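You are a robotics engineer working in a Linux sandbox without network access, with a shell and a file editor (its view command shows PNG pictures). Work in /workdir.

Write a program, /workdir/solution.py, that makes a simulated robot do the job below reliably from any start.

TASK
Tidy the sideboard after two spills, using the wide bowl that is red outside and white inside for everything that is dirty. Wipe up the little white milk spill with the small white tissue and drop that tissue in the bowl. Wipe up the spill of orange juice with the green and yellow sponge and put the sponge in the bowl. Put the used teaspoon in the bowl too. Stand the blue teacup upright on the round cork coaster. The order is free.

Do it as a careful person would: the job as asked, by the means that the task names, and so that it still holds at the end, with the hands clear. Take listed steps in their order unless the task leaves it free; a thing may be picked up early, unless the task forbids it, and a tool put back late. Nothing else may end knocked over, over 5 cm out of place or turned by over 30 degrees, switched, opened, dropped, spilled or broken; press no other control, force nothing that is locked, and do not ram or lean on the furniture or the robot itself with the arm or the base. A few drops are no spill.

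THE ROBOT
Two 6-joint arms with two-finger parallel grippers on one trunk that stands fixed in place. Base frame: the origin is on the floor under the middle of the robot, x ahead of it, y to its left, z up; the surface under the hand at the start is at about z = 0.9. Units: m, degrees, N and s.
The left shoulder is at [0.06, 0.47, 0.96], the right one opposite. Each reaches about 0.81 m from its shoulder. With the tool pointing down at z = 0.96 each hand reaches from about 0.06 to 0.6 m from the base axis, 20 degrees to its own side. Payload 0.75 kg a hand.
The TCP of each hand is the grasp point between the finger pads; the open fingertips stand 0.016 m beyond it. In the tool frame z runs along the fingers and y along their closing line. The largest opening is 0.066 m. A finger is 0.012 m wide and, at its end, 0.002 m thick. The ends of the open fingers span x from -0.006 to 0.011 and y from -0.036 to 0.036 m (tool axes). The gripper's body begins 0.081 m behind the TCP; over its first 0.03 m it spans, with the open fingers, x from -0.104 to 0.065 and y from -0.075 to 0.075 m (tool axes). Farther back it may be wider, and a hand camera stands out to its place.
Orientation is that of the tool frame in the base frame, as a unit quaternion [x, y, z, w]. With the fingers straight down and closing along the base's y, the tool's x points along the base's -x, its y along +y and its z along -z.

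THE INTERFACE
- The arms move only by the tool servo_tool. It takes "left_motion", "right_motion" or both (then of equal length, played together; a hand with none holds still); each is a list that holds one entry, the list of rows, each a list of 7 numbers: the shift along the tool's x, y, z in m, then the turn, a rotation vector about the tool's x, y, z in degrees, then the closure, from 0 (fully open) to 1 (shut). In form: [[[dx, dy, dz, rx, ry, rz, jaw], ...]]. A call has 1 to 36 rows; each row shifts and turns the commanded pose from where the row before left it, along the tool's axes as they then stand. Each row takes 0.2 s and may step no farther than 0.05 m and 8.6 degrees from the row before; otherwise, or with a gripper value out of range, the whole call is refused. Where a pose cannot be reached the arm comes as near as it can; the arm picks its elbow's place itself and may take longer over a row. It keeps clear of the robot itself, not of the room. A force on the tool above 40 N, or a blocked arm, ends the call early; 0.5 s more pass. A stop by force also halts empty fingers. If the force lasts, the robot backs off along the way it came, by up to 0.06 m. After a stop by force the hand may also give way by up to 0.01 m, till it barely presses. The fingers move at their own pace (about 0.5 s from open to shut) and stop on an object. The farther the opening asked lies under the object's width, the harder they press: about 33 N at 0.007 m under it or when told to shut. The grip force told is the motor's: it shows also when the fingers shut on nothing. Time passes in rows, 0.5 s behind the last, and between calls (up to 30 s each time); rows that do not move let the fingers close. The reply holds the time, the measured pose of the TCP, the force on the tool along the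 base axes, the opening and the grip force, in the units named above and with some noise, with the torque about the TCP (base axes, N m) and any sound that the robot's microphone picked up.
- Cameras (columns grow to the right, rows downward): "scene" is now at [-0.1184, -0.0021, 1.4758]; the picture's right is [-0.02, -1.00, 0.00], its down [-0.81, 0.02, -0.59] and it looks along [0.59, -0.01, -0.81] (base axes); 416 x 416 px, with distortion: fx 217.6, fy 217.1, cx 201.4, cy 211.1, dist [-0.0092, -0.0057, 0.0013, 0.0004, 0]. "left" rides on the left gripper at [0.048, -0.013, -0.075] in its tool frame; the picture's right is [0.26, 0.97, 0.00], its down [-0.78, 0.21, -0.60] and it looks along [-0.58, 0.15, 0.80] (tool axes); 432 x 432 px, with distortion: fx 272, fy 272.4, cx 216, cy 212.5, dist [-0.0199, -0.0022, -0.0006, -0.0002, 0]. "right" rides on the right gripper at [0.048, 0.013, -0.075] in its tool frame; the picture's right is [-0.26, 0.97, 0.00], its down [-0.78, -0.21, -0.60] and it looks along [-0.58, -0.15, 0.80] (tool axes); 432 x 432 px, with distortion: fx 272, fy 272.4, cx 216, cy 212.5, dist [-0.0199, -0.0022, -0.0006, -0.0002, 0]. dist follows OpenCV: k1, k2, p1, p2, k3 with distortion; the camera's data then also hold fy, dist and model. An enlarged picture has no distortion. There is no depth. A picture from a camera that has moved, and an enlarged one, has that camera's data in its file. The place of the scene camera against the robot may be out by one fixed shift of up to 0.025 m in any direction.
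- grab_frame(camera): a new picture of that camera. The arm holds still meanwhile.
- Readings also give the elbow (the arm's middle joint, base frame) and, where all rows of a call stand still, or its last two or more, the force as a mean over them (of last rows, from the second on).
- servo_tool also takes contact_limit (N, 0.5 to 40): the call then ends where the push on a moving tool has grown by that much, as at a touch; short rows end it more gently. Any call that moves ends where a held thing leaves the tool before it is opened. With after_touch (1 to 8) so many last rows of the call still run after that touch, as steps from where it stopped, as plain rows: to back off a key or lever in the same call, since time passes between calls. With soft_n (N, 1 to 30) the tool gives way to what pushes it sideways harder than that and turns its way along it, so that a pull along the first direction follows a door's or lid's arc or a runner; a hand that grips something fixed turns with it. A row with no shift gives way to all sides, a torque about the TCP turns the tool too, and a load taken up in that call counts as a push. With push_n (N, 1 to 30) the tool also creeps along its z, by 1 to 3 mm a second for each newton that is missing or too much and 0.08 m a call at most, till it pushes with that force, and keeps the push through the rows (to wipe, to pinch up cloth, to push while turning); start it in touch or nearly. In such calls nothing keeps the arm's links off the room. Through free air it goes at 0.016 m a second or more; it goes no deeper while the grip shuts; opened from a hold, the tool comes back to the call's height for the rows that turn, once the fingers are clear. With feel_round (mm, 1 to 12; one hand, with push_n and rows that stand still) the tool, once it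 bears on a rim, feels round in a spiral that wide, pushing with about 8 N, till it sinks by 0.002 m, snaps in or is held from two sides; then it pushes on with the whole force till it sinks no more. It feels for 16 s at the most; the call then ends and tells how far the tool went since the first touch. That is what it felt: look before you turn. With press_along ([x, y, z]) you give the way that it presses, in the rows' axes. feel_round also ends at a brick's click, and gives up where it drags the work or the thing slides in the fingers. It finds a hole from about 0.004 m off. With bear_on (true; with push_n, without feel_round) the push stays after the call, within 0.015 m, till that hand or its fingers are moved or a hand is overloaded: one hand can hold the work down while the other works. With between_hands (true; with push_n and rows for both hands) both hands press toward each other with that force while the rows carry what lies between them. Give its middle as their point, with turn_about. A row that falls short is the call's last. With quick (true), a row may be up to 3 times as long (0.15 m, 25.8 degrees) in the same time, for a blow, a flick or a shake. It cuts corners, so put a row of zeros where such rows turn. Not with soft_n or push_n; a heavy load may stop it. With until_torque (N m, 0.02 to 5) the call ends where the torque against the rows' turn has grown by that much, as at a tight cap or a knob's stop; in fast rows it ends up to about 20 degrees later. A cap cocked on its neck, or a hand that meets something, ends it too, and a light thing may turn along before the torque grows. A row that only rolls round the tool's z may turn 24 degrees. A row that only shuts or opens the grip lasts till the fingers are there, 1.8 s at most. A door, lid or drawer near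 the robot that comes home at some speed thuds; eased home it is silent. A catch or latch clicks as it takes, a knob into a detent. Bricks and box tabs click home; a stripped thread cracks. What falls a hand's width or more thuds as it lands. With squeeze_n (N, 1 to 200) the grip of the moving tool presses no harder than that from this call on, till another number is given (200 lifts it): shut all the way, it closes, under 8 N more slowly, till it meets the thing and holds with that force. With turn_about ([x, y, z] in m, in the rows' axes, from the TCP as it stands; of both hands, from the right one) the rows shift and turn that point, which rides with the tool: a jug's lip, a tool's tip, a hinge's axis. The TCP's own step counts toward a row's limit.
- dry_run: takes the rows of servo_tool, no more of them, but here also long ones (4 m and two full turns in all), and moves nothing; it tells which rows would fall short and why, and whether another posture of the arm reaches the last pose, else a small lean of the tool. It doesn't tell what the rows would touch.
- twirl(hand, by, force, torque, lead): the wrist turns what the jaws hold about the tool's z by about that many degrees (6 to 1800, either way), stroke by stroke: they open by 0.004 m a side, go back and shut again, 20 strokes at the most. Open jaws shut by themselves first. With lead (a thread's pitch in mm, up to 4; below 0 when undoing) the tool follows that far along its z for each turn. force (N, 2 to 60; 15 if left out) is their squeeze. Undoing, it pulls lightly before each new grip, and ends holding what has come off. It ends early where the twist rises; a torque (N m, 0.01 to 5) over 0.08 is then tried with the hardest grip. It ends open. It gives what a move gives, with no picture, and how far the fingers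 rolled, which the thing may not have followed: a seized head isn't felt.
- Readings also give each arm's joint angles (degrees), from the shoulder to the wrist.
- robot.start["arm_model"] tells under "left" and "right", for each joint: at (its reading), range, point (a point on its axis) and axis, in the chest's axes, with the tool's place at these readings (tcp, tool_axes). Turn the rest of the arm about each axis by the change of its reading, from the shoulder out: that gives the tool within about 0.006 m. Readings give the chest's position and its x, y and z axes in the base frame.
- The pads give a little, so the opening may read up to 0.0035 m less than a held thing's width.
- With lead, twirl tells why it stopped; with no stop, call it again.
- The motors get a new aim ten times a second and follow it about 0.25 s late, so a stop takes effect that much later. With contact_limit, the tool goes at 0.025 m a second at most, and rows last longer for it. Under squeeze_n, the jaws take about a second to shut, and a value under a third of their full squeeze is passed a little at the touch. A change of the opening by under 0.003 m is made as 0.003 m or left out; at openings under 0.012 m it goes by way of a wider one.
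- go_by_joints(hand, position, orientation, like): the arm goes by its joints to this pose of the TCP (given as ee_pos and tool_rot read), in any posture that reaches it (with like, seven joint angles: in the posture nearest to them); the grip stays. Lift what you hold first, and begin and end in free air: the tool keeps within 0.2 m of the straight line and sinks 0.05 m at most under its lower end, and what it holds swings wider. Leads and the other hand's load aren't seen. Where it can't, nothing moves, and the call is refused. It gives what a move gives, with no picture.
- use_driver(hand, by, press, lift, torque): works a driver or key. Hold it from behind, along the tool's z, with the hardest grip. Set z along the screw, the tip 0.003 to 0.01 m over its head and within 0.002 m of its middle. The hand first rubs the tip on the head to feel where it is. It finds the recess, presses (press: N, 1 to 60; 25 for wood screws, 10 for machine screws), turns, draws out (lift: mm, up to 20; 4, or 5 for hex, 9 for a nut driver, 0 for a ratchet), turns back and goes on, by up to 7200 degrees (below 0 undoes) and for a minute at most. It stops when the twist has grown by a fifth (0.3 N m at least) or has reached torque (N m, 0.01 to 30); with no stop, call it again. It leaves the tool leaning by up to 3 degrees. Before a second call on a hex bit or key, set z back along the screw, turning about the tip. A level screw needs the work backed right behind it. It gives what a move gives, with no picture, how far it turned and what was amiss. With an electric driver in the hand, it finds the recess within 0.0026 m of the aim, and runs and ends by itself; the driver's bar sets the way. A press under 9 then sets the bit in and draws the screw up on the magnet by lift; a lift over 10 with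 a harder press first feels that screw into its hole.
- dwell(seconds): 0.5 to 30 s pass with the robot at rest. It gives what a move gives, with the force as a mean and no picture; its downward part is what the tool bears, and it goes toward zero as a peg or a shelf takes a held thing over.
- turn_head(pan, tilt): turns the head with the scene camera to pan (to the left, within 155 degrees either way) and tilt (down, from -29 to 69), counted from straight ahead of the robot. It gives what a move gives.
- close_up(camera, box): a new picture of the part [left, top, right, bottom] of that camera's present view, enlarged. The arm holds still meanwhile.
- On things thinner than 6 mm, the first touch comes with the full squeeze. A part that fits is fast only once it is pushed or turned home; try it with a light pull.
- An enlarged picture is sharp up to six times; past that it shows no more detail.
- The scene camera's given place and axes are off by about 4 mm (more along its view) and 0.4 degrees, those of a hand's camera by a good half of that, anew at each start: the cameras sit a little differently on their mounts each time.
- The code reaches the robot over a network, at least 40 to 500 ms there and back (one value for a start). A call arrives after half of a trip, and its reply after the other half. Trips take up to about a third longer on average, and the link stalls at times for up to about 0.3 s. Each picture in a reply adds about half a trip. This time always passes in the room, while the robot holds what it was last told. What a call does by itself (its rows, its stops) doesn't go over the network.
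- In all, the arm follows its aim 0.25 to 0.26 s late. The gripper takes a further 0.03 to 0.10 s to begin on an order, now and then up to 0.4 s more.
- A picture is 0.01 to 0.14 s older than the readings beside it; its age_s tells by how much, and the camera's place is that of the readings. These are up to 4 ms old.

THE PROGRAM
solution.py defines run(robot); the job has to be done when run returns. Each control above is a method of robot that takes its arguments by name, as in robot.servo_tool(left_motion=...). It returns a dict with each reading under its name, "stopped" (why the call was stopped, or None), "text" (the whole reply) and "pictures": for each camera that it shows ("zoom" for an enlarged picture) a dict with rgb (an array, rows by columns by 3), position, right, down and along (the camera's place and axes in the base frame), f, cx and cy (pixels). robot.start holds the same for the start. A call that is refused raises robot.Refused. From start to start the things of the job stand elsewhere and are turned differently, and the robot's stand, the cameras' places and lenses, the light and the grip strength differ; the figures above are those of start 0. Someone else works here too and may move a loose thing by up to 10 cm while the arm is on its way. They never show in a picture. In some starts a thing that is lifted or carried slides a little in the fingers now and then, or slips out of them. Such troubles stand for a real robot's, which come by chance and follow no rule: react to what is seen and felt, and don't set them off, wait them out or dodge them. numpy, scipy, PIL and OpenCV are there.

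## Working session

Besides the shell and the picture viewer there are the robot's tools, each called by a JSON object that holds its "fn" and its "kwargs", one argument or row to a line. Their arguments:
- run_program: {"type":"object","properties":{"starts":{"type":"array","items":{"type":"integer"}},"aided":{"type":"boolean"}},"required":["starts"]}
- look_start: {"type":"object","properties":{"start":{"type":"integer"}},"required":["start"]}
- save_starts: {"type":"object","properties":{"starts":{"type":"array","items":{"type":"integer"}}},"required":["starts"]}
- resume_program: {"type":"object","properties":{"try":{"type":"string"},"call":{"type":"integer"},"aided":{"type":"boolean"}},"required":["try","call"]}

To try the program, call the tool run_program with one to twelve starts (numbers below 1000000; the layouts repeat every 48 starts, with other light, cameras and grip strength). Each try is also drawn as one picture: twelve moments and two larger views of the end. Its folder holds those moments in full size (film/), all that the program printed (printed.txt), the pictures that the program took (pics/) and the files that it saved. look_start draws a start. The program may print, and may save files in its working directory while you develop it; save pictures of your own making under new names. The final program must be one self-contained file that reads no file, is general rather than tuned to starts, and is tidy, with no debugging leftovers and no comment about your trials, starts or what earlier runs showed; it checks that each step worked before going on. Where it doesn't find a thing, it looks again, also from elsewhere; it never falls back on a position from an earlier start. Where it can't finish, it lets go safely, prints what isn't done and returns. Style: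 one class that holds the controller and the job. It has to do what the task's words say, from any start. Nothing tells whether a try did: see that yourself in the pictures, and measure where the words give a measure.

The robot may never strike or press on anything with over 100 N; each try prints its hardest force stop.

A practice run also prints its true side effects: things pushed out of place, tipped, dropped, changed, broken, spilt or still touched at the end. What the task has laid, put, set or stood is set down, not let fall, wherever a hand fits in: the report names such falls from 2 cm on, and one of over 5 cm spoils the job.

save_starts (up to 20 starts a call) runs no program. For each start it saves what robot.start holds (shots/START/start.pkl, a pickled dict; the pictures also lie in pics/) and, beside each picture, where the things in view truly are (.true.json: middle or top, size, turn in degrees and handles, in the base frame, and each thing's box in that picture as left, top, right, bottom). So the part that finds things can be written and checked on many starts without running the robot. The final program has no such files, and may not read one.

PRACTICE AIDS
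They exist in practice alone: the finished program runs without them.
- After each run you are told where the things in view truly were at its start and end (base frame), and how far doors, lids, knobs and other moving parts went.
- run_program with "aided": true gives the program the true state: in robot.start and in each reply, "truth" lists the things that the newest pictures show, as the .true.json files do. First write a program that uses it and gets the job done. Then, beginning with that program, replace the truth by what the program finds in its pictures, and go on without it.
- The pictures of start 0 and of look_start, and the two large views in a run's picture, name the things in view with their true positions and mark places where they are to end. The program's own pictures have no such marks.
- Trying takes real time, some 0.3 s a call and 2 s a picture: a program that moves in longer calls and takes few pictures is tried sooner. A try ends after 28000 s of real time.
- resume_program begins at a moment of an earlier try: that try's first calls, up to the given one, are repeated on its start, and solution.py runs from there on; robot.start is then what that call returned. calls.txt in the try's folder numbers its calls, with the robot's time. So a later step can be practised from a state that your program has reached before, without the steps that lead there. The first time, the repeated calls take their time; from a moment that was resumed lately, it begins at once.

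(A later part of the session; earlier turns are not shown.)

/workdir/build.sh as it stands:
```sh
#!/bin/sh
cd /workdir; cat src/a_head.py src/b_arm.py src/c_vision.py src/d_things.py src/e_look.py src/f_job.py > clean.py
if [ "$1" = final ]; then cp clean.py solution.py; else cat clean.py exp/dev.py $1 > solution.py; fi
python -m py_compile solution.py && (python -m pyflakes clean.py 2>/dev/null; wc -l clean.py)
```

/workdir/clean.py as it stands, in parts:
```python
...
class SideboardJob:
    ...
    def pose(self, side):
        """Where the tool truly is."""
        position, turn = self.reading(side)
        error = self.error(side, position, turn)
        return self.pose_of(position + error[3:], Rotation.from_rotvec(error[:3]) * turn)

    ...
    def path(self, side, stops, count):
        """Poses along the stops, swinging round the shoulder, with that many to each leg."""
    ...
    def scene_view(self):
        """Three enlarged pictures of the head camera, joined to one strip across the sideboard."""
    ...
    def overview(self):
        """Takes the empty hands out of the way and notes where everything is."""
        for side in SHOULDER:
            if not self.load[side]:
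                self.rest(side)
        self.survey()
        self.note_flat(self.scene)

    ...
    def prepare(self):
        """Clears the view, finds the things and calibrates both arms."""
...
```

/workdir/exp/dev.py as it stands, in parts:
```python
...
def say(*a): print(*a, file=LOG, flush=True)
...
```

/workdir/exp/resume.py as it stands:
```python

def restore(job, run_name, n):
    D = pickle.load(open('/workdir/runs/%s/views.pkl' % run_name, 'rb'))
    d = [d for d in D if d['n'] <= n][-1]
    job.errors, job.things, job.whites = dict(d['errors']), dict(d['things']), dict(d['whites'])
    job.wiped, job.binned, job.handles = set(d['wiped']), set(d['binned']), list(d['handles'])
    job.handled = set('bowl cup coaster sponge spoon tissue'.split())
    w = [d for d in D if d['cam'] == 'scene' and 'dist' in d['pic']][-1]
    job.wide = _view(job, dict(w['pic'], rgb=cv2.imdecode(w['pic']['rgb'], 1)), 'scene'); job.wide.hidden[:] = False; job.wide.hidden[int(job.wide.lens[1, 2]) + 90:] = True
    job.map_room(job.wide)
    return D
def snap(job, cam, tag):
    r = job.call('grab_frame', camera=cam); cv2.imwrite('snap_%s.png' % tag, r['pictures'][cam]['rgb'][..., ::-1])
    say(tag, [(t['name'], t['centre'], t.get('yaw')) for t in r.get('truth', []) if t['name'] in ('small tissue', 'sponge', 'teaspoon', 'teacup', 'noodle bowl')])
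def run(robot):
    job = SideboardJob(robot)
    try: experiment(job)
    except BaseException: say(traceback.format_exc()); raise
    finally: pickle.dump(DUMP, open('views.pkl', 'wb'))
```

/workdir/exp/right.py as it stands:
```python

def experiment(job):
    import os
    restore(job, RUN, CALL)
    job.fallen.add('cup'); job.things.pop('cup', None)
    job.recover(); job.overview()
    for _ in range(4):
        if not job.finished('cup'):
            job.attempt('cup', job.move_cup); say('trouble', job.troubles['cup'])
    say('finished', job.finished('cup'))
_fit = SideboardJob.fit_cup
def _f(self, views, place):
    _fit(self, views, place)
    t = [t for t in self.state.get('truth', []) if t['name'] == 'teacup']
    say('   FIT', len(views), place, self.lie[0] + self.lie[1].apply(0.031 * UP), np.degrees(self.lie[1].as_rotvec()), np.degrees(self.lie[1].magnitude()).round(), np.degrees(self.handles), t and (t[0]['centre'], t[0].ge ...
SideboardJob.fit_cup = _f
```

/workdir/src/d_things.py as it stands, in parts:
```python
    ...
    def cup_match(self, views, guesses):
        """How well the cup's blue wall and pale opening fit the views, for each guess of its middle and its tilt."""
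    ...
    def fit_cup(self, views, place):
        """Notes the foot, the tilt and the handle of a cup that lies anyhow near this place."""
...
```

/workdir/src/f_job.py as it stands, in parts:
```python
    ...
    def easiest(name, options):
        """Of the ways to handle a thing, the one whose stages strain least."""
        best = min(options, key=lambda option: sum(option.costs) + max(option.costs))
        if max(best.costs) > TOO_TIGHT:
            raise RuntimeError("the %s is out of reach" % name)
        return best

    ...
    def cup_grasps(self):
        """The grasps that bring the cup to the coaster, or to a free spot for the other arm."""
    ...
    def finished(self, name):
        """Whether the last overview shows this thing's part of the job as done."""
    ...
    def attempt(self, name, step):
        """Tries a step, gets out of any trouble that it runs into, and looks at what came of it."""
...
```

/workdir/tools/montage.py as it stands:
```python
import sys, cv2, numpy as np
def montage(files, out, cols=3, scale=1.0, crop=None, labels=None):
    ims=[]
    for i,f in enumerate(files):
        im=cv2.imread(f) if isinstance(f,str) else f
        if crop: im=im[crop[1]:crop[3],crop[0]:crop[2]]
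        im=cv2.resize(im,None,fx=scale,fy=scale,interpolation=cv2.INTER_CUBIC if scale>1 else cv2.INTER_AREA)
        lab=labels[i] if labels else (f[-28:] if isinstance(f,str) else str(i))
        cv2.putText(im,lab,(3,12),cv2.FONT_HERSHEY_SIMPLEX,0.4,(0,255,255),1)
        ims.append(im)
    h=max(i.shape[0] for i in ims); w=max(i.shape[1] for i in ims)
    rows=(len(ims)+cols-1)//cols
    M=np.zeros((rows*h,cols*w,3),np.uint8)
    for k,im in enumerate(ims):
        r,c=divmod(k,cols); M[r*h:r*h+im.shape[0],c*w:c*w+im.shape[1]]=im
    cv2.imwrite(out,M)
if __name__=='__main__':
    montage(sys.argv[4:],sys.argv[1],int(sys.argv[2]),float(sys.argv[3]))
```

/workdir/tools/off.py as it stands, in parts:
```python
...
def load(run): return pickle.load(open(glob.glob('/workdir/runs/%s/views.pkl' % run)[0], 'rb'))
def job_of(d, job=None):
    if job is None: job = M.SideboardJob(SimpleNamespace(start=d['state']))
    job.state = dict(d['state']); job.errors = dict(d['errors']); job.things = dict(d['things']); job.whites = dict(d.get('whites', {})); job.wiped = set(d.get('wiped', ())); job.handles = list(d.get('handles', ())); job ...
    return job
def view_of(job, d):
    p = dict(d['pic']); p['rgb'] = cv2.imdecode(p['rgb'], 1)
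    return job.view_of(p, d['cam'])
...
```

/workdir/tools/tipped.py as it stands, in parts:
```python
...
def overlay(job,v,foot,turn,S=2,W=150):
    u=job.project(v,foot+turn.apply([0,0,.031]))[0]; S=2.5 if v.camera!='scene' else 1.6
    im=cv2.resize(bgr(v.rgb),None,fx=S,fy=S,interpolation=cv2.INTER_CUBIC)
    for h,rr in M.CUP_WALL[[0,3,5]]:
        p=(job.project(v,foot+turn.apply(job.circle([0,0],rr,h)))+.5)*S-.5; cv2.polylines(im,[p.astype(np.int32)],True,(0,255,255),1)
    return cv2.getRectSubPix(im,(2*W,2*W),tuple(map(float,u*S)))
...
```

```bash
cd /workdir; for d in runs/054_*; do echo "$d: $(cat $d/printed.txt | tr '\n' '|')"; done; cat tools/ends.py; python tools/ends.py /tmp/ends.png 054; python -c "
import cv2; print(cv2.imread('/tmp/ends.png').shape)"
```

```text
runs/054_start2017: 
runs/054_start2021: 
runs/054_start2026: 
runs/054_start2030: 
runs/054_start2033: 
runs/054_start2037: 
runs/054_start2041: 
runs/054_start2046: 
runs/054_start2050: 
runs/054_start2054: 
runs/054_start2059: 
runs/054_start2062: 
"""first and last head-camera strips of final-build runs"""
import sys,glob,cv2,json,numpy as np
rows=[]
for run in sorted(sum((glob.glob('/workdir/runs/%s*'%p) for p in sys.argv[2:]),[])):
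    Z=sorted(glob.glob(run+'/pics/*_zoom.png'),key=lambda f:int(f.split('/')[-1].split('_')[0]))
    def strip(t):
        im=np.hstack([cv2.imread(t[k]) for k in (0,2,1)])[90:400,250:1000]
        return np.uint8(255*(im/255.)**.75)
    a,b=strip(Z[6:9]),strip(Z[-3:])
    r=np.hstack([a,b]); cv2.putText(r,run.split('/')[-1],(5,18),0,.6,(255,255,255),2); rows.append(r)
cv2.imwrite(sys.argv[1],np.vstack(rows))
(3720, 1500, 3)
```

View /tmp/ends.png

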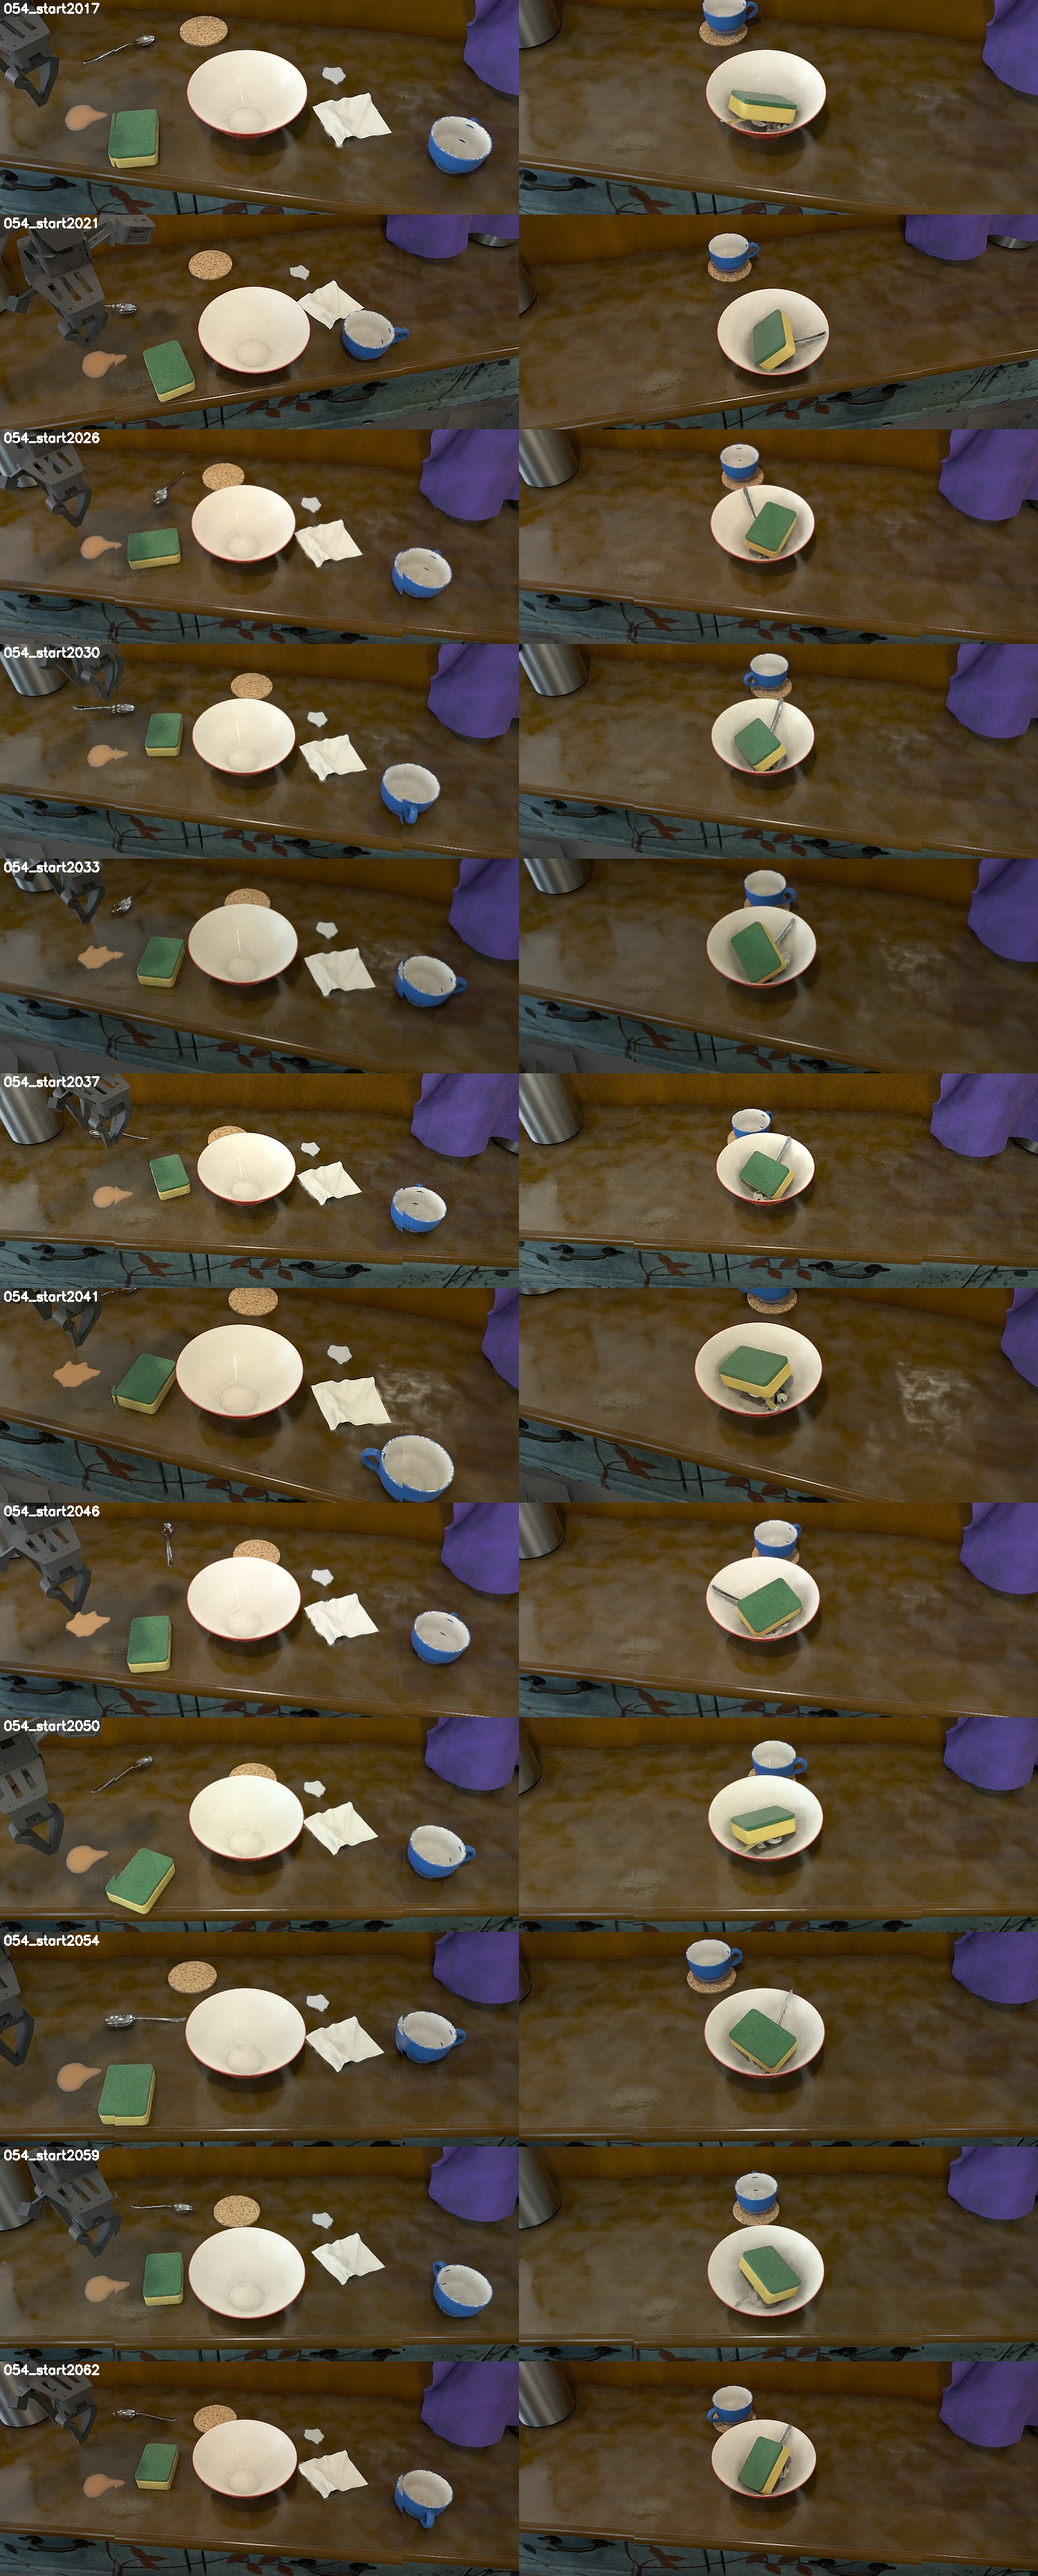

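```bash
cd /workdir; cat > tools/story.py <<'EOF'
"""all head-camera strips of one run, small"""
import sys,glob,cv2,numpy as np
run=glob.glob('/workdir/runs/%s'%sys.argv[2])[0]; skip=int(sys.argv[3]) if len(sys.argv)>3 else 0
Z=sorted(glob.glob(run+'/pics/*_zoom.png'),key=lambda f:int(f.split('/')[-1].split('_')[0])); ims=[]
for i in range(3*skip,len(Z)-2,3):
    t=Z[i:i+3]; im=np.hstack([cv2.imread(t[k]) for k in (0,2,1)])[40:400,250:1030]
    im=cv2.resize(np.uint8(255*(im/255.)**.75),None,fx=.48,fy=.48,interpolation=cv2.INTER_AREA)
    cv2.putText(im,t[0].split('/')[-1].split('_')[0],(3,14),0,.5,(0,255,255),1); ims.append(im)
ims+=[np.zeros_like(ims[0])]*(-len(ims)%4)
cv2.imwrite(sys.argv[1],np.vstack([np.hstack(ims[i:i+4]) for i in range(0,len(ims),4)]))
EOF
for d in runs/054_*; do echo $d strips $(( $(ls $d/pics/*_zoom.png | wc -l) / 3 )) hand $(ls $d/pics/*_left.png $d/pics/*_right.png | wc -l); done; python tools/story.py /tmp/a.png 054_start2017 9; python tools/story.py /tmp/b.png 054_start2021 9; head -5 runs/054_start2017/calls.txt; ls runs/054_start2017 runs/054_start2017/pics | head -30
```

```text
runs/054_start2017 strips 36 hand 36
runs/054_start2021 strips 28 hand 22
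runs/054_start2026 strips 31 hand 24
runs/054_start2030 strips 33 hand 26
runs/054_start2033 strips 30 hand 24
runs/054_start2037 strips 31 hand 24
runs/054_start2041 strips 28 hand 23
runs/054_start2046 strips 31 hand 24
runs/054_start2050 strips 28 hand 22
runs/054_start2054 strips 31 hand 24
runs/054_start2059 strips 28 hand 22
runs/054_start2062 strips 31 hand 24
1 3.4 s servo_tool
2 6.2 s servo_tool
3 7.5 s turn_head
4 9.1 s dwell
5 9.2 s grab_frame
runs/054_start2017:
calls.txt
film
film.png
pics
printed.txt
solution.py

runs/054_start2017/pics:
000_left.json
000_left.png
000_right.json
000_right.png
000_scene.json
000_scene.png
006_scene.json
006_scene.png
007_zoom.json
007_zoom.png
008_zoom.json
008_zoom.png
009_zoom.json
009_zoom.png
012_scene.json
012_scene.png
013_zoom.json
013_zoom.png
014_zoom.json
014_zoom.png
015_zoom.json
```

View /tmp/a.png

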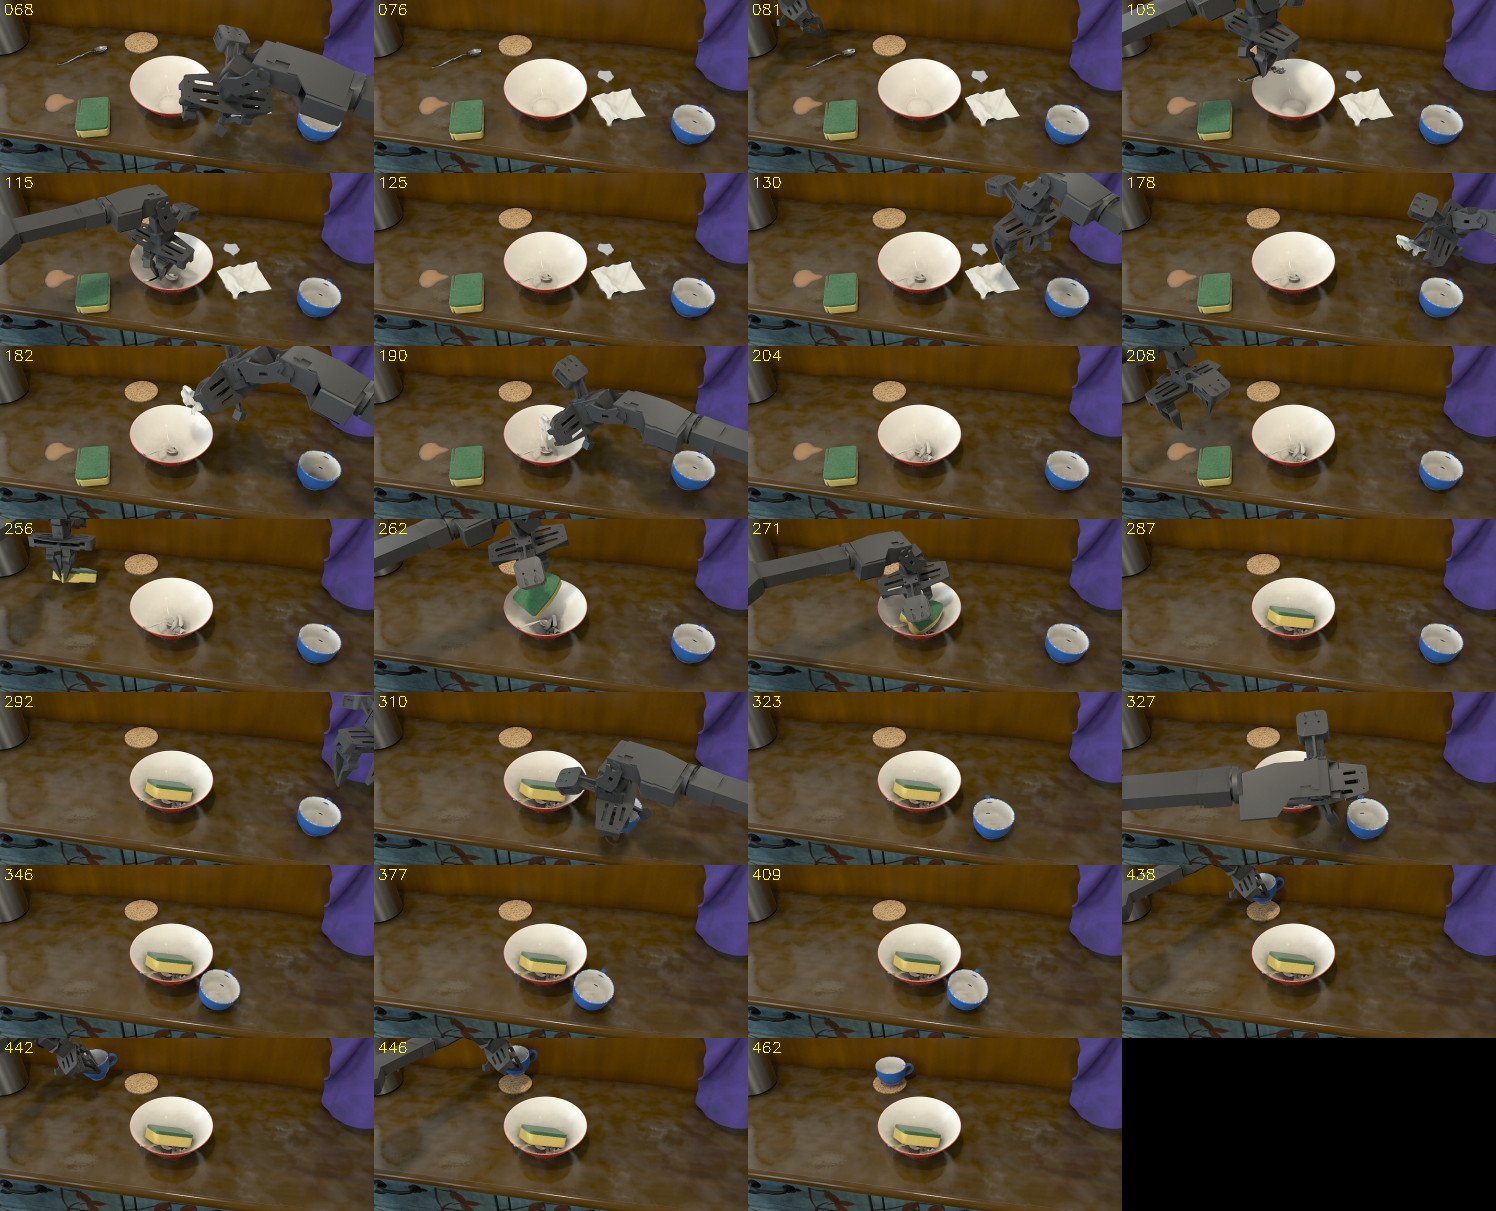

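View /tmp/b.png

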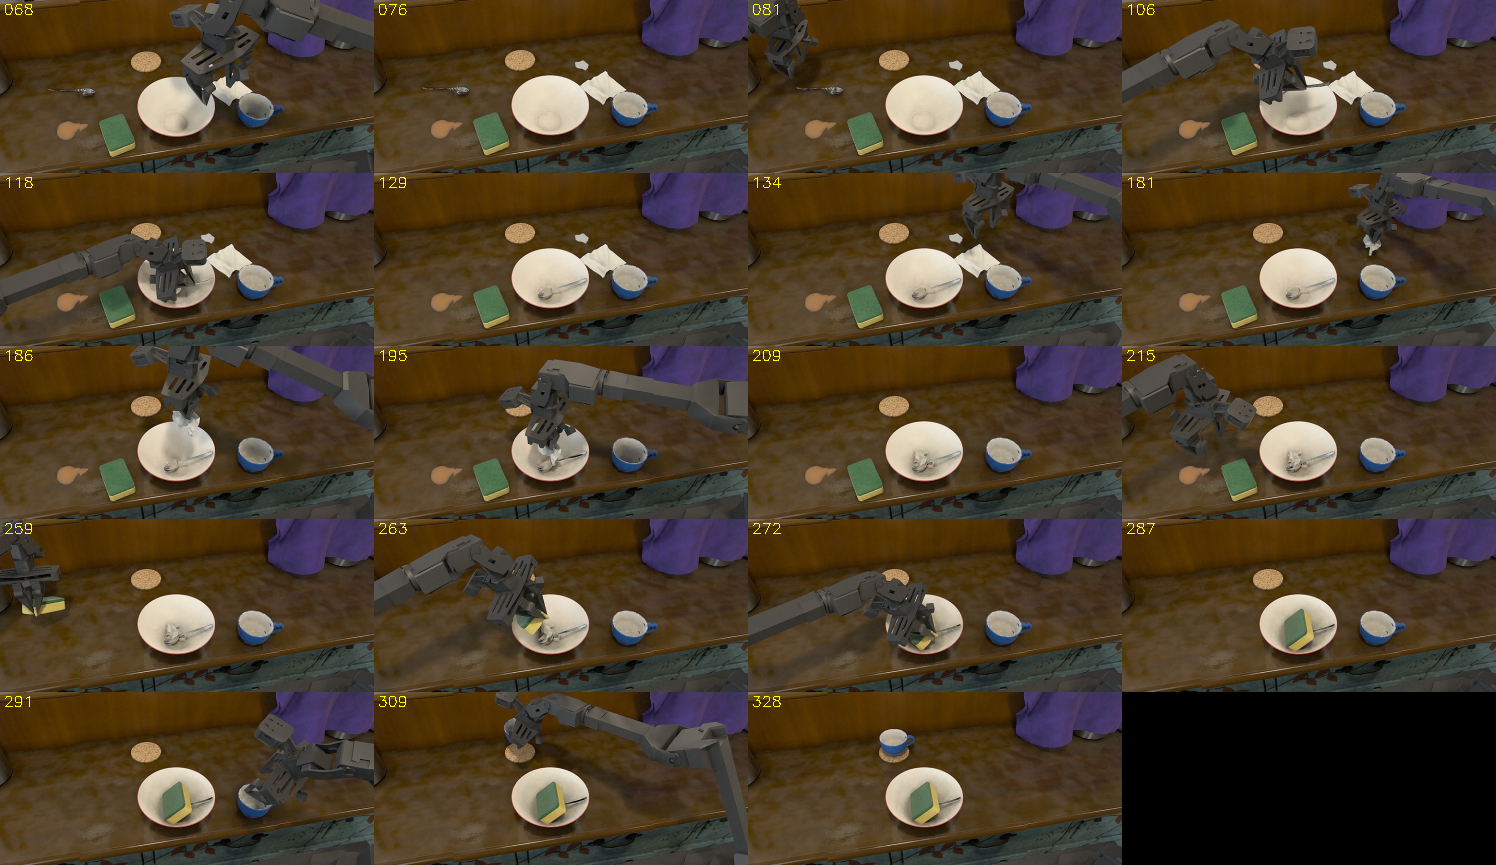

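```bash
cd /workdir; ls runs/054_start2017/pics | grep png | awk -F_ '$1>325' | tr '\n' ' '; echo; cat runs/054_start2017/pics/$(ls runs/054_start2017/pics | grep left.json | tail -1); echo; awk '$1>288' runs/054_start2017/calls.txt | awk '{printf "%s:%s:%s ", $1,$2,substr($4,1,5)}'; python - <<'EOF'
import glob,cv2,numpy as np
F=[f for f in sorted(glob.glob('/workdir/runs/054_start2017/pics/*.png')) if 'zoom' not in f and int(f.split('/')[-1][:3])>325]
ims=[]
for f in F:
    im=cv2.resize(cv2.imread(f),(330,330)); cv2.putText(im,f.split('/')[-1],(3,14),0,.5,(0,255,255),1); ims.append(im)
ims+=[np.zeros_like(ims[0])]*(-len(ims)%4)
cv2.imwrite('/tmp/a.png',np.vstack([np.hstack(ims[i:i+4]) for i in range(0,len(ims),4)]))
EOF
```

```text
327_zoom.png 328_zoom.png 329_zoom.png 331_left.png 334_left.png 346_zoom.png 347_zoom.png 348_zoom.png 352_left.png 355_left.png 359_right.png 362_right.png 377_zoom.png 378_zoom.png 379_zoom.png 382_left.png 385_left.png 390_right.png 393_right.png 409_zoom.png 410_zoom.png 411_zoom.png 415_left.png 418_left.png 422_right.png 425_right.png 438_zoom.png 439_zoom.png 440_zoom.png 442_zoom.png 443_zoom.png 444_zoom.png 446_zoom.png 447_zoom.png 448_zoom.png 462_zoom.png 463_zoom.png 464_zoom.png 
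{"position": [0.1651, 0.0807, 1.1634], "right": [0.2368, 0.9663, -0.1006], "down": [0.7313, -0.1091, 0.6733], "along": [0.6396, -0.233, -0.7325], "f": 272.0, "cx": 216.0, "cy": 212.5, "fy": 272.4, "dist": [-0.0199, -0.0022, -0.0006, -0.0002, 0], "model": "radial", "age_s": 0.024}
289:397.9:close 290:398.1:close 291:398.3:close 292:399.8:dwell 293:399.9:grab_ 294:402.6:servo 295:403.8:dwell 296:403.9:grab_ 297:404.9:servo 298:406.3:servo 299:407.2:servo 300:408.0:servo 301:408.9:servo 302:411.3:servo 303:412.7:servo 304:414.4:servo 305:417.4:servo 306:424.1:servo 307:424.2:close 308:424.4:close 309:424.6:close 310:433.3:servo 311:434.5:dwell 312:434.6:grab_ 313:437.9:servo 314:439.0:dwell 315:439.2:grab_ 316:444.3:servo 317:449.1:servo 318:450.2:dwell 319:450.3:grab_ 320:453.6:servo 321:454.8:dwell 322:454.9:grab_ 323:466.7:servo 324:474.7:servo 325:476.7:servo 326:477.5:servo 327:478.4:servo 328:480.8:servo 329:483.4:servo 330:484.9:servo 331:486.5:servo 332:489.0:servo 333:497.0:servo 334:498.8:servo 335:498.9:close 336:499.1:close 337:499.3:close 338:508.0:servo 339:509.1:dwell 340:509.2:grab_ 341:512.6:servo 342:513.7:dwell 343:513.8:grab_ 344:518.9:servo 345:523.7:servo 346:524.8:dwell 347:524.9:grab_ 348:528.2:servo 349:529.4:dwell 350:529.5:grab_ 351:541.6:servo 352:549.8:servo 353:551.8:servo 354:552.6:servo 355:553.5:servo 356:555.9:servo 357:556.8:servo 358:557.7:servo 359:560.5:servo 360:562.0:servo 361:563.6:servo 362:566.0:servo 363:574.2:servo 364:576.0:servo 365:576.1:close 366:576.3:close 367:576.5:close 368:585.0:servo 369:586.1:dwell 370:586.3:grab_ 371:589.6:servo 372:590.7:dwell 373:590.8:grab_ 374:595.9:servo 375:600.7:servo 376:601.8:dwell 377:601.9:grab_ 378:605.2:servo 379:606.4:dwell 380:606.5:grab_ 381:617.0:servo 382:623.2:servo 383:624.1:servo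 384:624.9:servo 385:627.1:servo 386:628.0:servo 387:628.8:servo 388:631.6:servo 389:633.1:servo 390:634.7:servo 391:641.8:servo 392:642.0:close 393:642.2:close 394:642.4:close 395:645.1:servo 396:645.2:close 397:645.4:close 398:645.6:close 399:648.4:servo 400:648.5:close 401:648.7:close 402:648.9:close 403:650.3:servo 404:651.3:servo 405:652.1:servo 406:653.0:servo 407:653.8:servo 408:654.6:servo 409:655.5:servo 410:656.3:servo 411:657.1:servo 412:659.6:servo 413:662.1:servo 414:669.0:servo 415:669.2:close 416:669.4:close 417:669.6:close 
```

View /tmp/a.png

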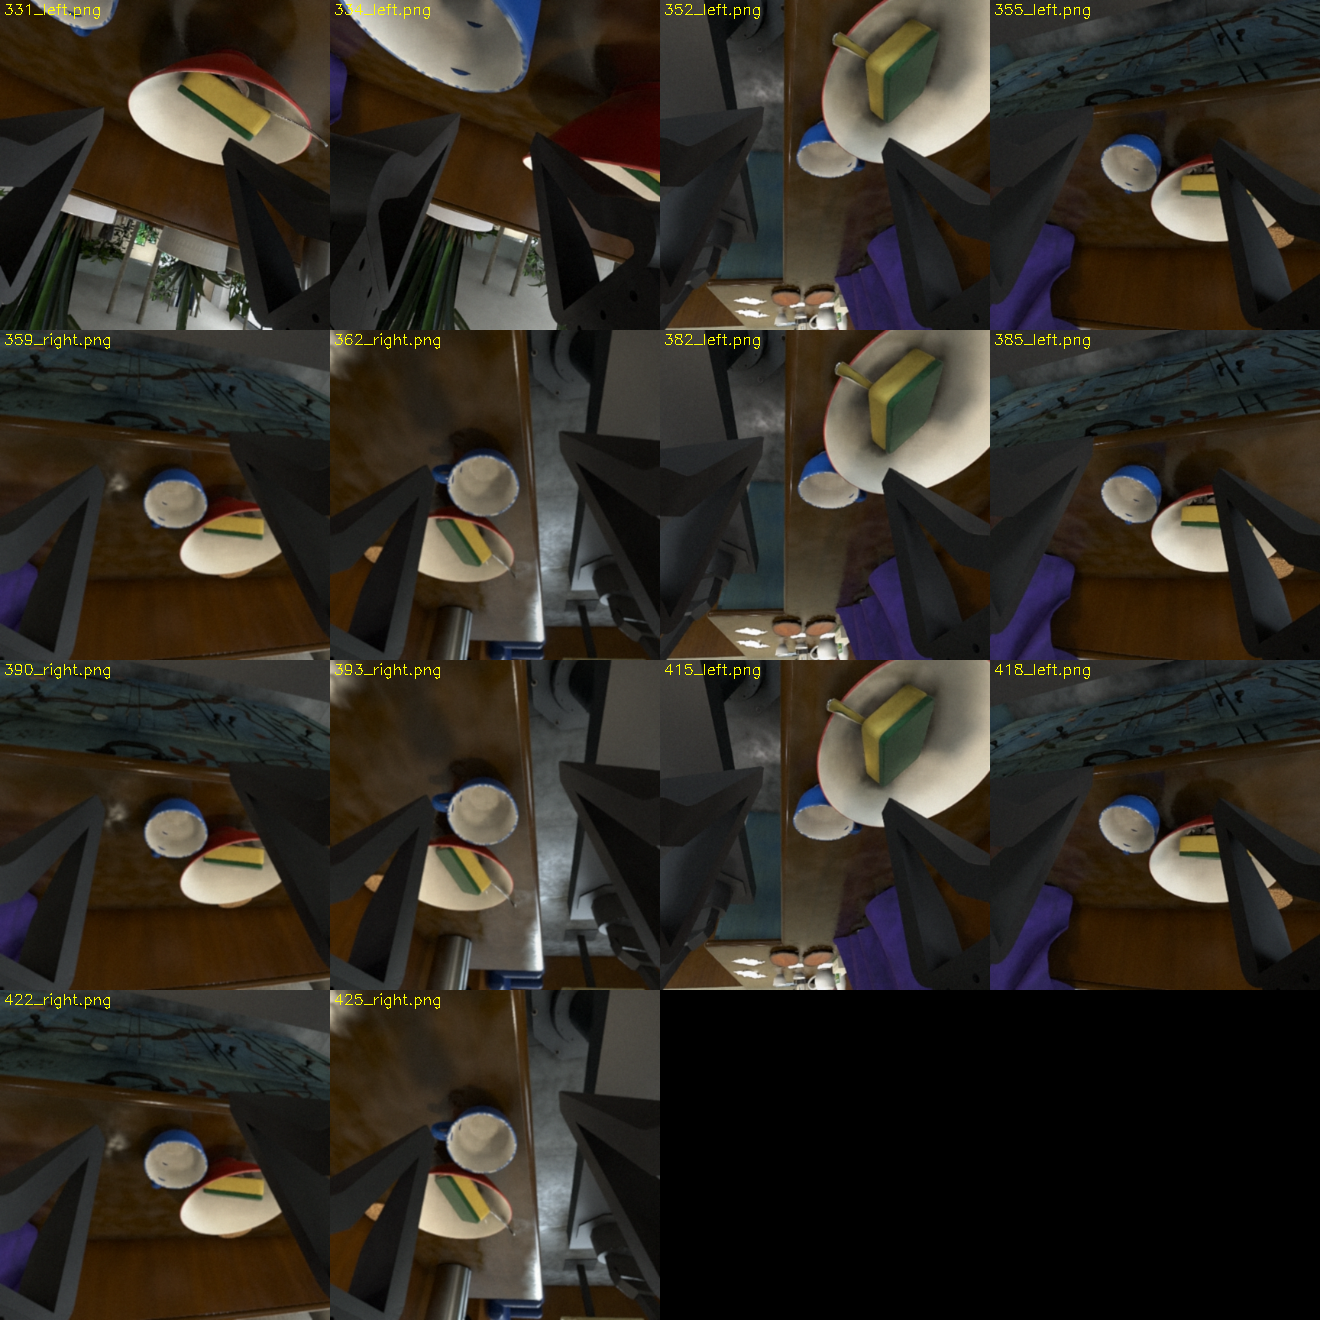

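```bash
cd /workdir; cat > /tmp/which.py <<'EOF'

def experiment(job):
    job.handled = {'sponge', 'spoon', 'tissue'}; job.wiped = {'milk', 'juice'}; job.binned = set(job.handled)
    job.prepare(); job.handled.add('cup'); job.fallen.add('cup'); job.overview()
    for _ in range(3):
        if not job.finished('cup'):
            job.attempt('cup', job.move_cup); say('trouble', job.troubles['cup'])
    say('finished', job.finished('cup'))
EOF
cat exp/resume.py exp/right.py /tmp/which.py > /tmp/x.py; ./build.sh /tmp/x.py
```

```text
1628 clean.py
```

{"fn": "resume_program", "kwargs": {
  "try": "054_start2017",
  "call": 306,
  "aided": true
}}

```text
start 2017: the program ran to its end; ended at 579 s after 109 calls; force stops 0; side effects: none; picture: runs/055_start2017/film.png
truly, at the start (base frame, m): small tissue middle [0.459, -0.083, 0.905], its own corners [[0.398, -0.063, 0.9], [0.44, -0.151, 0.9], [0.525, -0.113, 0.906], [0.479, -0.017, 0.9]], 92% lying open; noodle bowl middle [0.42, 0.09, 0.942], turned -90.0 degrees; teaspoon middle [0.573, 0.368, 0.907], turned -53.0 degrees; sponge middle [0.349, 0.259, 0.916]; teacup middle [0.399, -0.237, 0.931], turned -31.0 degrees; coaster top [0.661, 0.221, 0.906], turned -70.0 degrees; purple towel middle [0.628, -0.568, 1.111], its own corners [[0.639, -0.306, 0.903], [0.53, -0.881, 0.906], [0.739, -0.922, 1.101], [0.751, -0.26, 1.101]], 24% lying open; spare vacuum jug middle [0.645, -0.405, 1.067], turned 107.0 degrees; spare vacuum jug middle [0.645, -0.58, 1.067], turned 107.0 degrees; spare vacuum jug middle [0.644, -0.755, 1.055], turned 107.0 degrees
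truly, at the end (base frame, m): small tissue middle [0.407, 0.075, 0.916], its own corners [[0.385, 0.084, 0.915], [0.41, 0.046, 0.927], [0.442, 0.087, 0.91], [0.396, 0.087, 0.915]], 15% lying open; noodle bowl middle [0.421, 0.09, 0.942], turned -89.0 degrees; teaspoon middle [0.373, 0.114, 0.956], turned -28.0 degrees; sponge middle [0.414, 0.095, 0.95]; teacup middle [0.665, 0.197, 0.937], turned -66.0 degrees; coaster top [0.66, 0.224, 0.906], turned -70.0 degrees; water jug lid middle [0.602, 0.62, 1.226], turned to -0.0 degrees (shut 0.0, open 80.0); water jug middle [0.582, 0.624, 1.058], turned -11.0 degrees
truly, parts that move: water jug lid turns from 0 (shut) to 80 (open) degrees: -0 at the start, -0 to -0 on the way, -0 at the end; jug end drawer slides from 0 (shut) to 268 (open) mm: 0 at the start, 0 to 0 on the way, 0 at the end; centre drawer slides from 0 (shut) to 268 (open) mm: 0 at the start, 0 to 0 on the way, 0 at the end
```

```bash
cd /workdir; cp /tmp/solution_v10.py solution.py; tail -32 runs/055_start2017/log.txt | cut -c1-230; grep -n . runs/055_start2017/moves.txt | tail -26 | head -14 | cut -c1-150
```

```text
 482.3 #57 compare right -> scene [ -0.    0.7  -0.2  12.6 -16.5  15.7] arm [ 0.5 -0.1 -0.2 -4.3 -1.5  3.3] n25
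 485.4 #58 travel right [0.287 -0.002 1.059 h16 r18 l20] ->  @[0.284 -0.006 1.047 h16 r16 l20] g0.0657 F[ -8. -15.  -6.]
 485.4 #61 survey  -> bowl[0.428 0.084] coaster[0.662 0.213] H[-18.] 
 487.4 #63 compare right -> scene [  0.    0.7  -0.3  12.9 -14.2  15.1] arm [ 0.9  0.1 -0.  -4.3 -2.1  4.1] n26
 487.4 #63 map_room  -> front 0.277 jugs [array([0.611, 0.633])]
 493.2 #64 travel right [0.170 -0.660 1.160 h-60 r0 l0] ->  @[0.173 -0.657 1.160 h-60 r-0 l0] g0.0657 F[ -4.   7. -12.]
 493.2 #67 survey  -> bowl[0.428 0.085] coaster[0.663 0.213] cup[ 0.36  -0.031] H[-18.] 
 493.2 #67 overview  ->  
 502.3 #68 travel left [0.322 0.109 1.098 h-97 r5 l7] ->  @[0.322 0.115 1.095 h-97 r5 l7] g0.0658 F[-10.  15. -11.]
 506.9 #71 travel left [0.218 0.053 1.098 h-27 r-5 l7] ->  @[0.223 0.055 1.086 h-27 r-4 l6] g0.0658 F[  6. -14.   8.]
 513.2 #74 travel left [0.170 0.660 1.160 h60 r0 l0] ->  @[0.172 0.661 1.159 h60 r0 l-0] g0.0658 F[ -4.  -9. -11.]
 518.0 #75 travel right [0.216 -0.083 1.098 h25 r5 l7] ->  @[0.217 -0.086 1.092 h25 r4 l7] g0.0657 F[ -6. -14. -10.]
 522.5 #78 travel right [0.318 -0.142 1.098 h95 r-5 l7] ->  @[0.320 -0.140 1.079 h95 r-4 l5] g0.0657 F[11. 13.  7.]
   FIT 5 [ 0.323 -0.016] [ 0.36  -0.025  0.933] [ 9.139 -3.611  0.   ] 10.0 [340.] ([0.363, -0.025, 0.935], 11, -21.0)
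 533.9 #81 travel right [0.170 -0.660 1.160 h-60 r0 l0] ->  @[0.169 -0.658 1.157 h-59 r-0 l0] g0.0657 F[ -3.   7. -11.]
 540.1 #82 travel left [0.303 -0.057 1.000 h-30 r18 l38] ->  @[0.301 -0.050 0.991 h-31 r18 l38] g0.0498 F[-6. 21. -5.]
 544.0 #85 line left [0.339 -0.063 0.945 h-30 r18 l38] 0.006 ->  @[0.339 -0.061 0.941 h-30 r18 l38] g0.0498 F[-6. 17.  0.]
 545.8 #87 reach_for_fallen_cup [ 0.323 -0.016] -> {side=left grip=(left, 1, 0.698) opening=0.040 pose=[0.339 -0.063 0.945 h-30 r18 l38] heading=5.760 relay=None costs=(9.576, 9.041)} cpu4.4
 551.7 #90 lift left 0.050 ->  @[0.341 -0.065 0.971 h-31 r18 l37] g0.0053 F[-3. 12. -8.]
 551.7 #90 take left cup 25 arr(2, 4) ->  @[0.341 -0.065 0.971 h-31 r18 l37] g0.0053 F[-3. 12. -8.]
 558.6 #91 travel left [0.629 0.193 0.996 h-60 r8 l40] (coaster) ->  @[0.626 0.201 0.982 h-60 r7 l38] g0.0043 F[-22.   8.  -3.]
 558.6 #94 survey  -> bowl[0.429 0.085] H[340.] 
 561.1 #96 line left [0.629 0.193 0.973 h-60 r8 l40] 0.010 ->  @[0.632 0.191 0.966 h-60 r8 l41] g0.0043 F[ 5. -2.  5.]
 567.0 #103 descend left [0.629 0.193 0.956 h-60 r8 l40] ->  @[0.626 0.191 0.958 h-60 r8 l40] g0.0048 F[-6. -1.  2.]
 571.5 #105 lift left 0.090 ->  @[0.594 0.211 1.028 h-60 r6 l37] g0.0396 F[21. -9.  3.]
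 571.5 #105 let_go left 0.040 ->  @[0.594 0.211 1.028 h-60 r6 l37] g0.0396 F[21. -9.  3.]
 571.5 #105 move_cup  ->  cpu4.8
 578.4 #106 travel left [0.170 0.660 1.160 h60 r0 l0] ->  @[0.172 0.662 1.160 h59 r0 l-0] g0.0396 F[ -3.  -8. -12.]
 578.4 #109 survey  -> bowl[0.428 0.085] coaster[0.663 0.213] cup[0.664 0.2  ] H[-70.] 
 578.4 #109 overview  ->  
trouble it didn't end as it should
finished True
15:74 513.2 l rows 21 [0.172 0.661 1.159 h60 r0 l-0] lead [0. 0. 0. 0. 0. 0.] F [ -4.  -9. -11.] g0.0658
16:75 518.0 r rows 20 [0.217 -0.086 1.092 h25 r4 l7] lead [0. 0. 0. 0. 0. 0.] F [ -6. -14. -10.] g0.0657
17:78 522.5 r rows 12 [0.320 -0.140 1.079 h95 r-4 l5] lead [0. 0. 0. 0. 0. 0.] F [11. 13.  7.] g0.0657
18:81 533.9 r rows 31 [0.169 -0.658 1.157 h-59 r-0 l0] lead [0. 0. 0. 0. 0. 0.] F [ -3.   7. -11.] g0.0657
19:82 540.1 l rows 27 [0.301 -0.050 0.991 h-31 r18 l38] lead [0. 0. 0. 0. 0. 0.] F [-6. 21. -5.] g0.0498
20:83 540.9 l rows 1 [0.303 -0.058 0.976 h-31 r18 l38] lead [ 2. -7. -5. -1. -0.  0.] F [-1.  1.  4.] g0.0498
21:84 541.7 l rows 1 [0.305 -0.058 0.978 h-30 r18 l39] lead [ 2. -5.  5. -1. -1.  0.] F [ 1.  2. -1.] g0.0498
22:85 544.0 l rows 8 [0.339 -0.061 0.941 h-30 r18 l38] lead [ 2. -5.  5. -1. -1.  0.] F [-6. 17.  0.] g0.0498
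23:86 544.9 l rows 1 [0.341 -0.064 0.945 h-30 r18 l39] lead [ 2. -7. 10. -1. -1. -0.] F [-7. 21. -2.] g0.0498
24:87 545.8 l rows 1 [0.340 -0.064 0.944 h-30 r18 l38] lead [ 0. -6. 10. -1. -1. -0.] F [-2.  4.  0.] g0.0498
25:88 548.4 l rows 4 [0.340 -0.064 0.944 h-30 r18 l38] lead [ 0. -6. 10. -1. -1. -0.] F [  2. -14.   7.] g0.0056
26:89 550.1 l rows 4 [0.340 -0.064 0.944 h-30 r18 l38] lead [ 0. -6. 10. -1. -1. -0.] F [  1. -12.   6.] g0.0056
27:90 551.7 l rows 5 [0.341 -0.065 0.971 h-31 r18 l37] lead [ 0. -6.  5. -1. -1. -0.] F [-3. 12. -8.] g0.0053
28:91 558.6 l rows 31 [0.626 0.201 0.982 h-60 r7 l38] lead [0. 0. 0. 0. 0. 0.] F [-22.   8.  -3.] g0.0043
```

```bash
cd /workdir; cat > tools/refit.py <<'EOF'
import sys,time,json; sys.path.insert(0,'/workdir/tools')
from off import *
from tipped import overlay
from scipy.spatial.transform import Rotation as R
D=load('055_start2017'); d0=[d for d in D if d['n']==67][0]
P='/workdir/runs/054_start2017/pics/'
def pic(name):
    j=json.load(open(P+name+'.json')); j['rgb']=cv2.imread(P+name+'.png')[...,::-1].copy(); return j
# camera-in-tool from a dumped view
REL={}
for d in D:
    if d['cam']!='scene':
        s=d['cam']; T=R.from_quat(d['state'][s+'_tool_rot']); p=d['pic']
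        REL[s]=(T.inv().apply(np.array(p['position'])-d['state'][s+'_ee_pos']), T.inv()*R.from_matrix(np.array([p['right'],p['down'],p['along']]).T))
def views(job,zoom,hands):
    job.state=dict(d0['state']); tiles=[pic('%03d_zoom'%(zoom+k)) for k in range(3)]
    job.wide=SimpleNamespace(rgb=np.zeros((416,416,3))); it=iter(tiles)
    call,proj=job.call,job.project
    job.call=lambda *a,**k:{'pictures':{'zoom':next(it)}}; job.project=lambda v,p:np.zeros((1,2)) if v is job.wide else proj(v,p)
    V=[job.scene_view()]; job.call,job.project=call,proj
    for h in hands:
        s=h[4:]; p=pic(h); T=R.from_matrix(np.array([p['right'],p['down'],p['along']]).T)*REL[s][1].inv()
        job.state=dict(d0['state']); job.state[s+'_tool_rot']=T.as_quat(); job.state[s+'_ee_pos']=p['position']-T.apply(REL[s][0])
        V.append(job.view_of(p,s))
    job.state=dict(d0['state']); return V
SETS=((346,'352_left 355_left 359_right 362_right'),(377,'382_left 385_left 390_right 393_right'),(409,'415_left 418_left 422_right 425_right'))
if __name__=='__main__':
  rows=[]
  for zoom,hands in SETS:
    job=job_of(d0); job.front,job.jugs=d0['room']; job.back=job.front+.45; V=views(job,zoom,hands.split())
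    for place in ([.323,-.016],[.32,-.02],[.326,-.012],[.33,-.02]):
        job.fit_cup(V,np.array(place)); foot,turn=job.lie; m=foot+turn.apply([0,0,.031])
        print(zoom,m,np.degrees(turn.as_rotvec()).round(),np.degrees(job.handles),job.cup_match(V,np.r_[m,turn.as_rotvec()[:2]][None]))
    g=job.easiest('cup',job.cup_grasps()); print('   ',g.grip,g.pose[:3],np.degrees(g.pose[3:]),g.costs,g.relay)
    rows.append(np.hstack([overlay(job,v,foot,turn) for v in V]))
  cv2.imwrite('/tmp/c.png',np.vstack(rows))
EOF
python tools/refit.py
```

```text
346 [0.403 0.064 0.988] [ 12. -27.   0.] [0.] [-0.532]
346 [0.4   0.059 0.988] [ 15. -28.   0.] [0.] [-0.597]
346 [0.406 0.067 0.984] [ 18. -26.   0.] [0.] [-0.508]
346 [0.403 0.06  0.987] [ 11. -27.   0.] [0.] [-0.566]
    ('left', 1, np.float64(0.6981317007977318)) [0.375 0.091 1.002] [-154.728   10.268   10.849] [np.float64(7.316355356737913), np.float64(7.851646336744692)] None
377 [ 0.361 -0.025  0.933] [10. -4.  0.] [340.] [0.895]
377 [0.393 0.06  0.99 ] [ 22. -34.   0.] [0.] [-0.611]
377 [ 0.36  -0.025  0.933] [10. -4.  0.] [340.] [0.895]
377 [0.4  0.06 0.99] [ 17. -31.   0.] [0.] [-0.568]
    ('left', 1, np.float64(0.6981317007977318)) [0.37  0.089 1.005] [-154.938    7.202    3.893] [np.float64(8.379006728607406), np.float64(7.851646336744692)] None
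409 [0.4   0.059 0.99 ] [ 20. -30.   0.] [0.] [-0.544]
409 [0.4   0.059 0.99 ] [ 20. -30.   0.] [0.] [-0.543]
409 [ 0.36  -0.025  0.934] [10. -3.  0.] [340.] [0.868]
409 [0.408 0.06  0.987] [ 12. -34.   0.] [0.] [-0.565]
    ('left', 1, np.float64(0.6981317007977318)) [0.379 0.091 0.998] [-156.647   12.576    4.002] [np.float64(7.037210285390988), np.float64(7.851646336744692)] None
```

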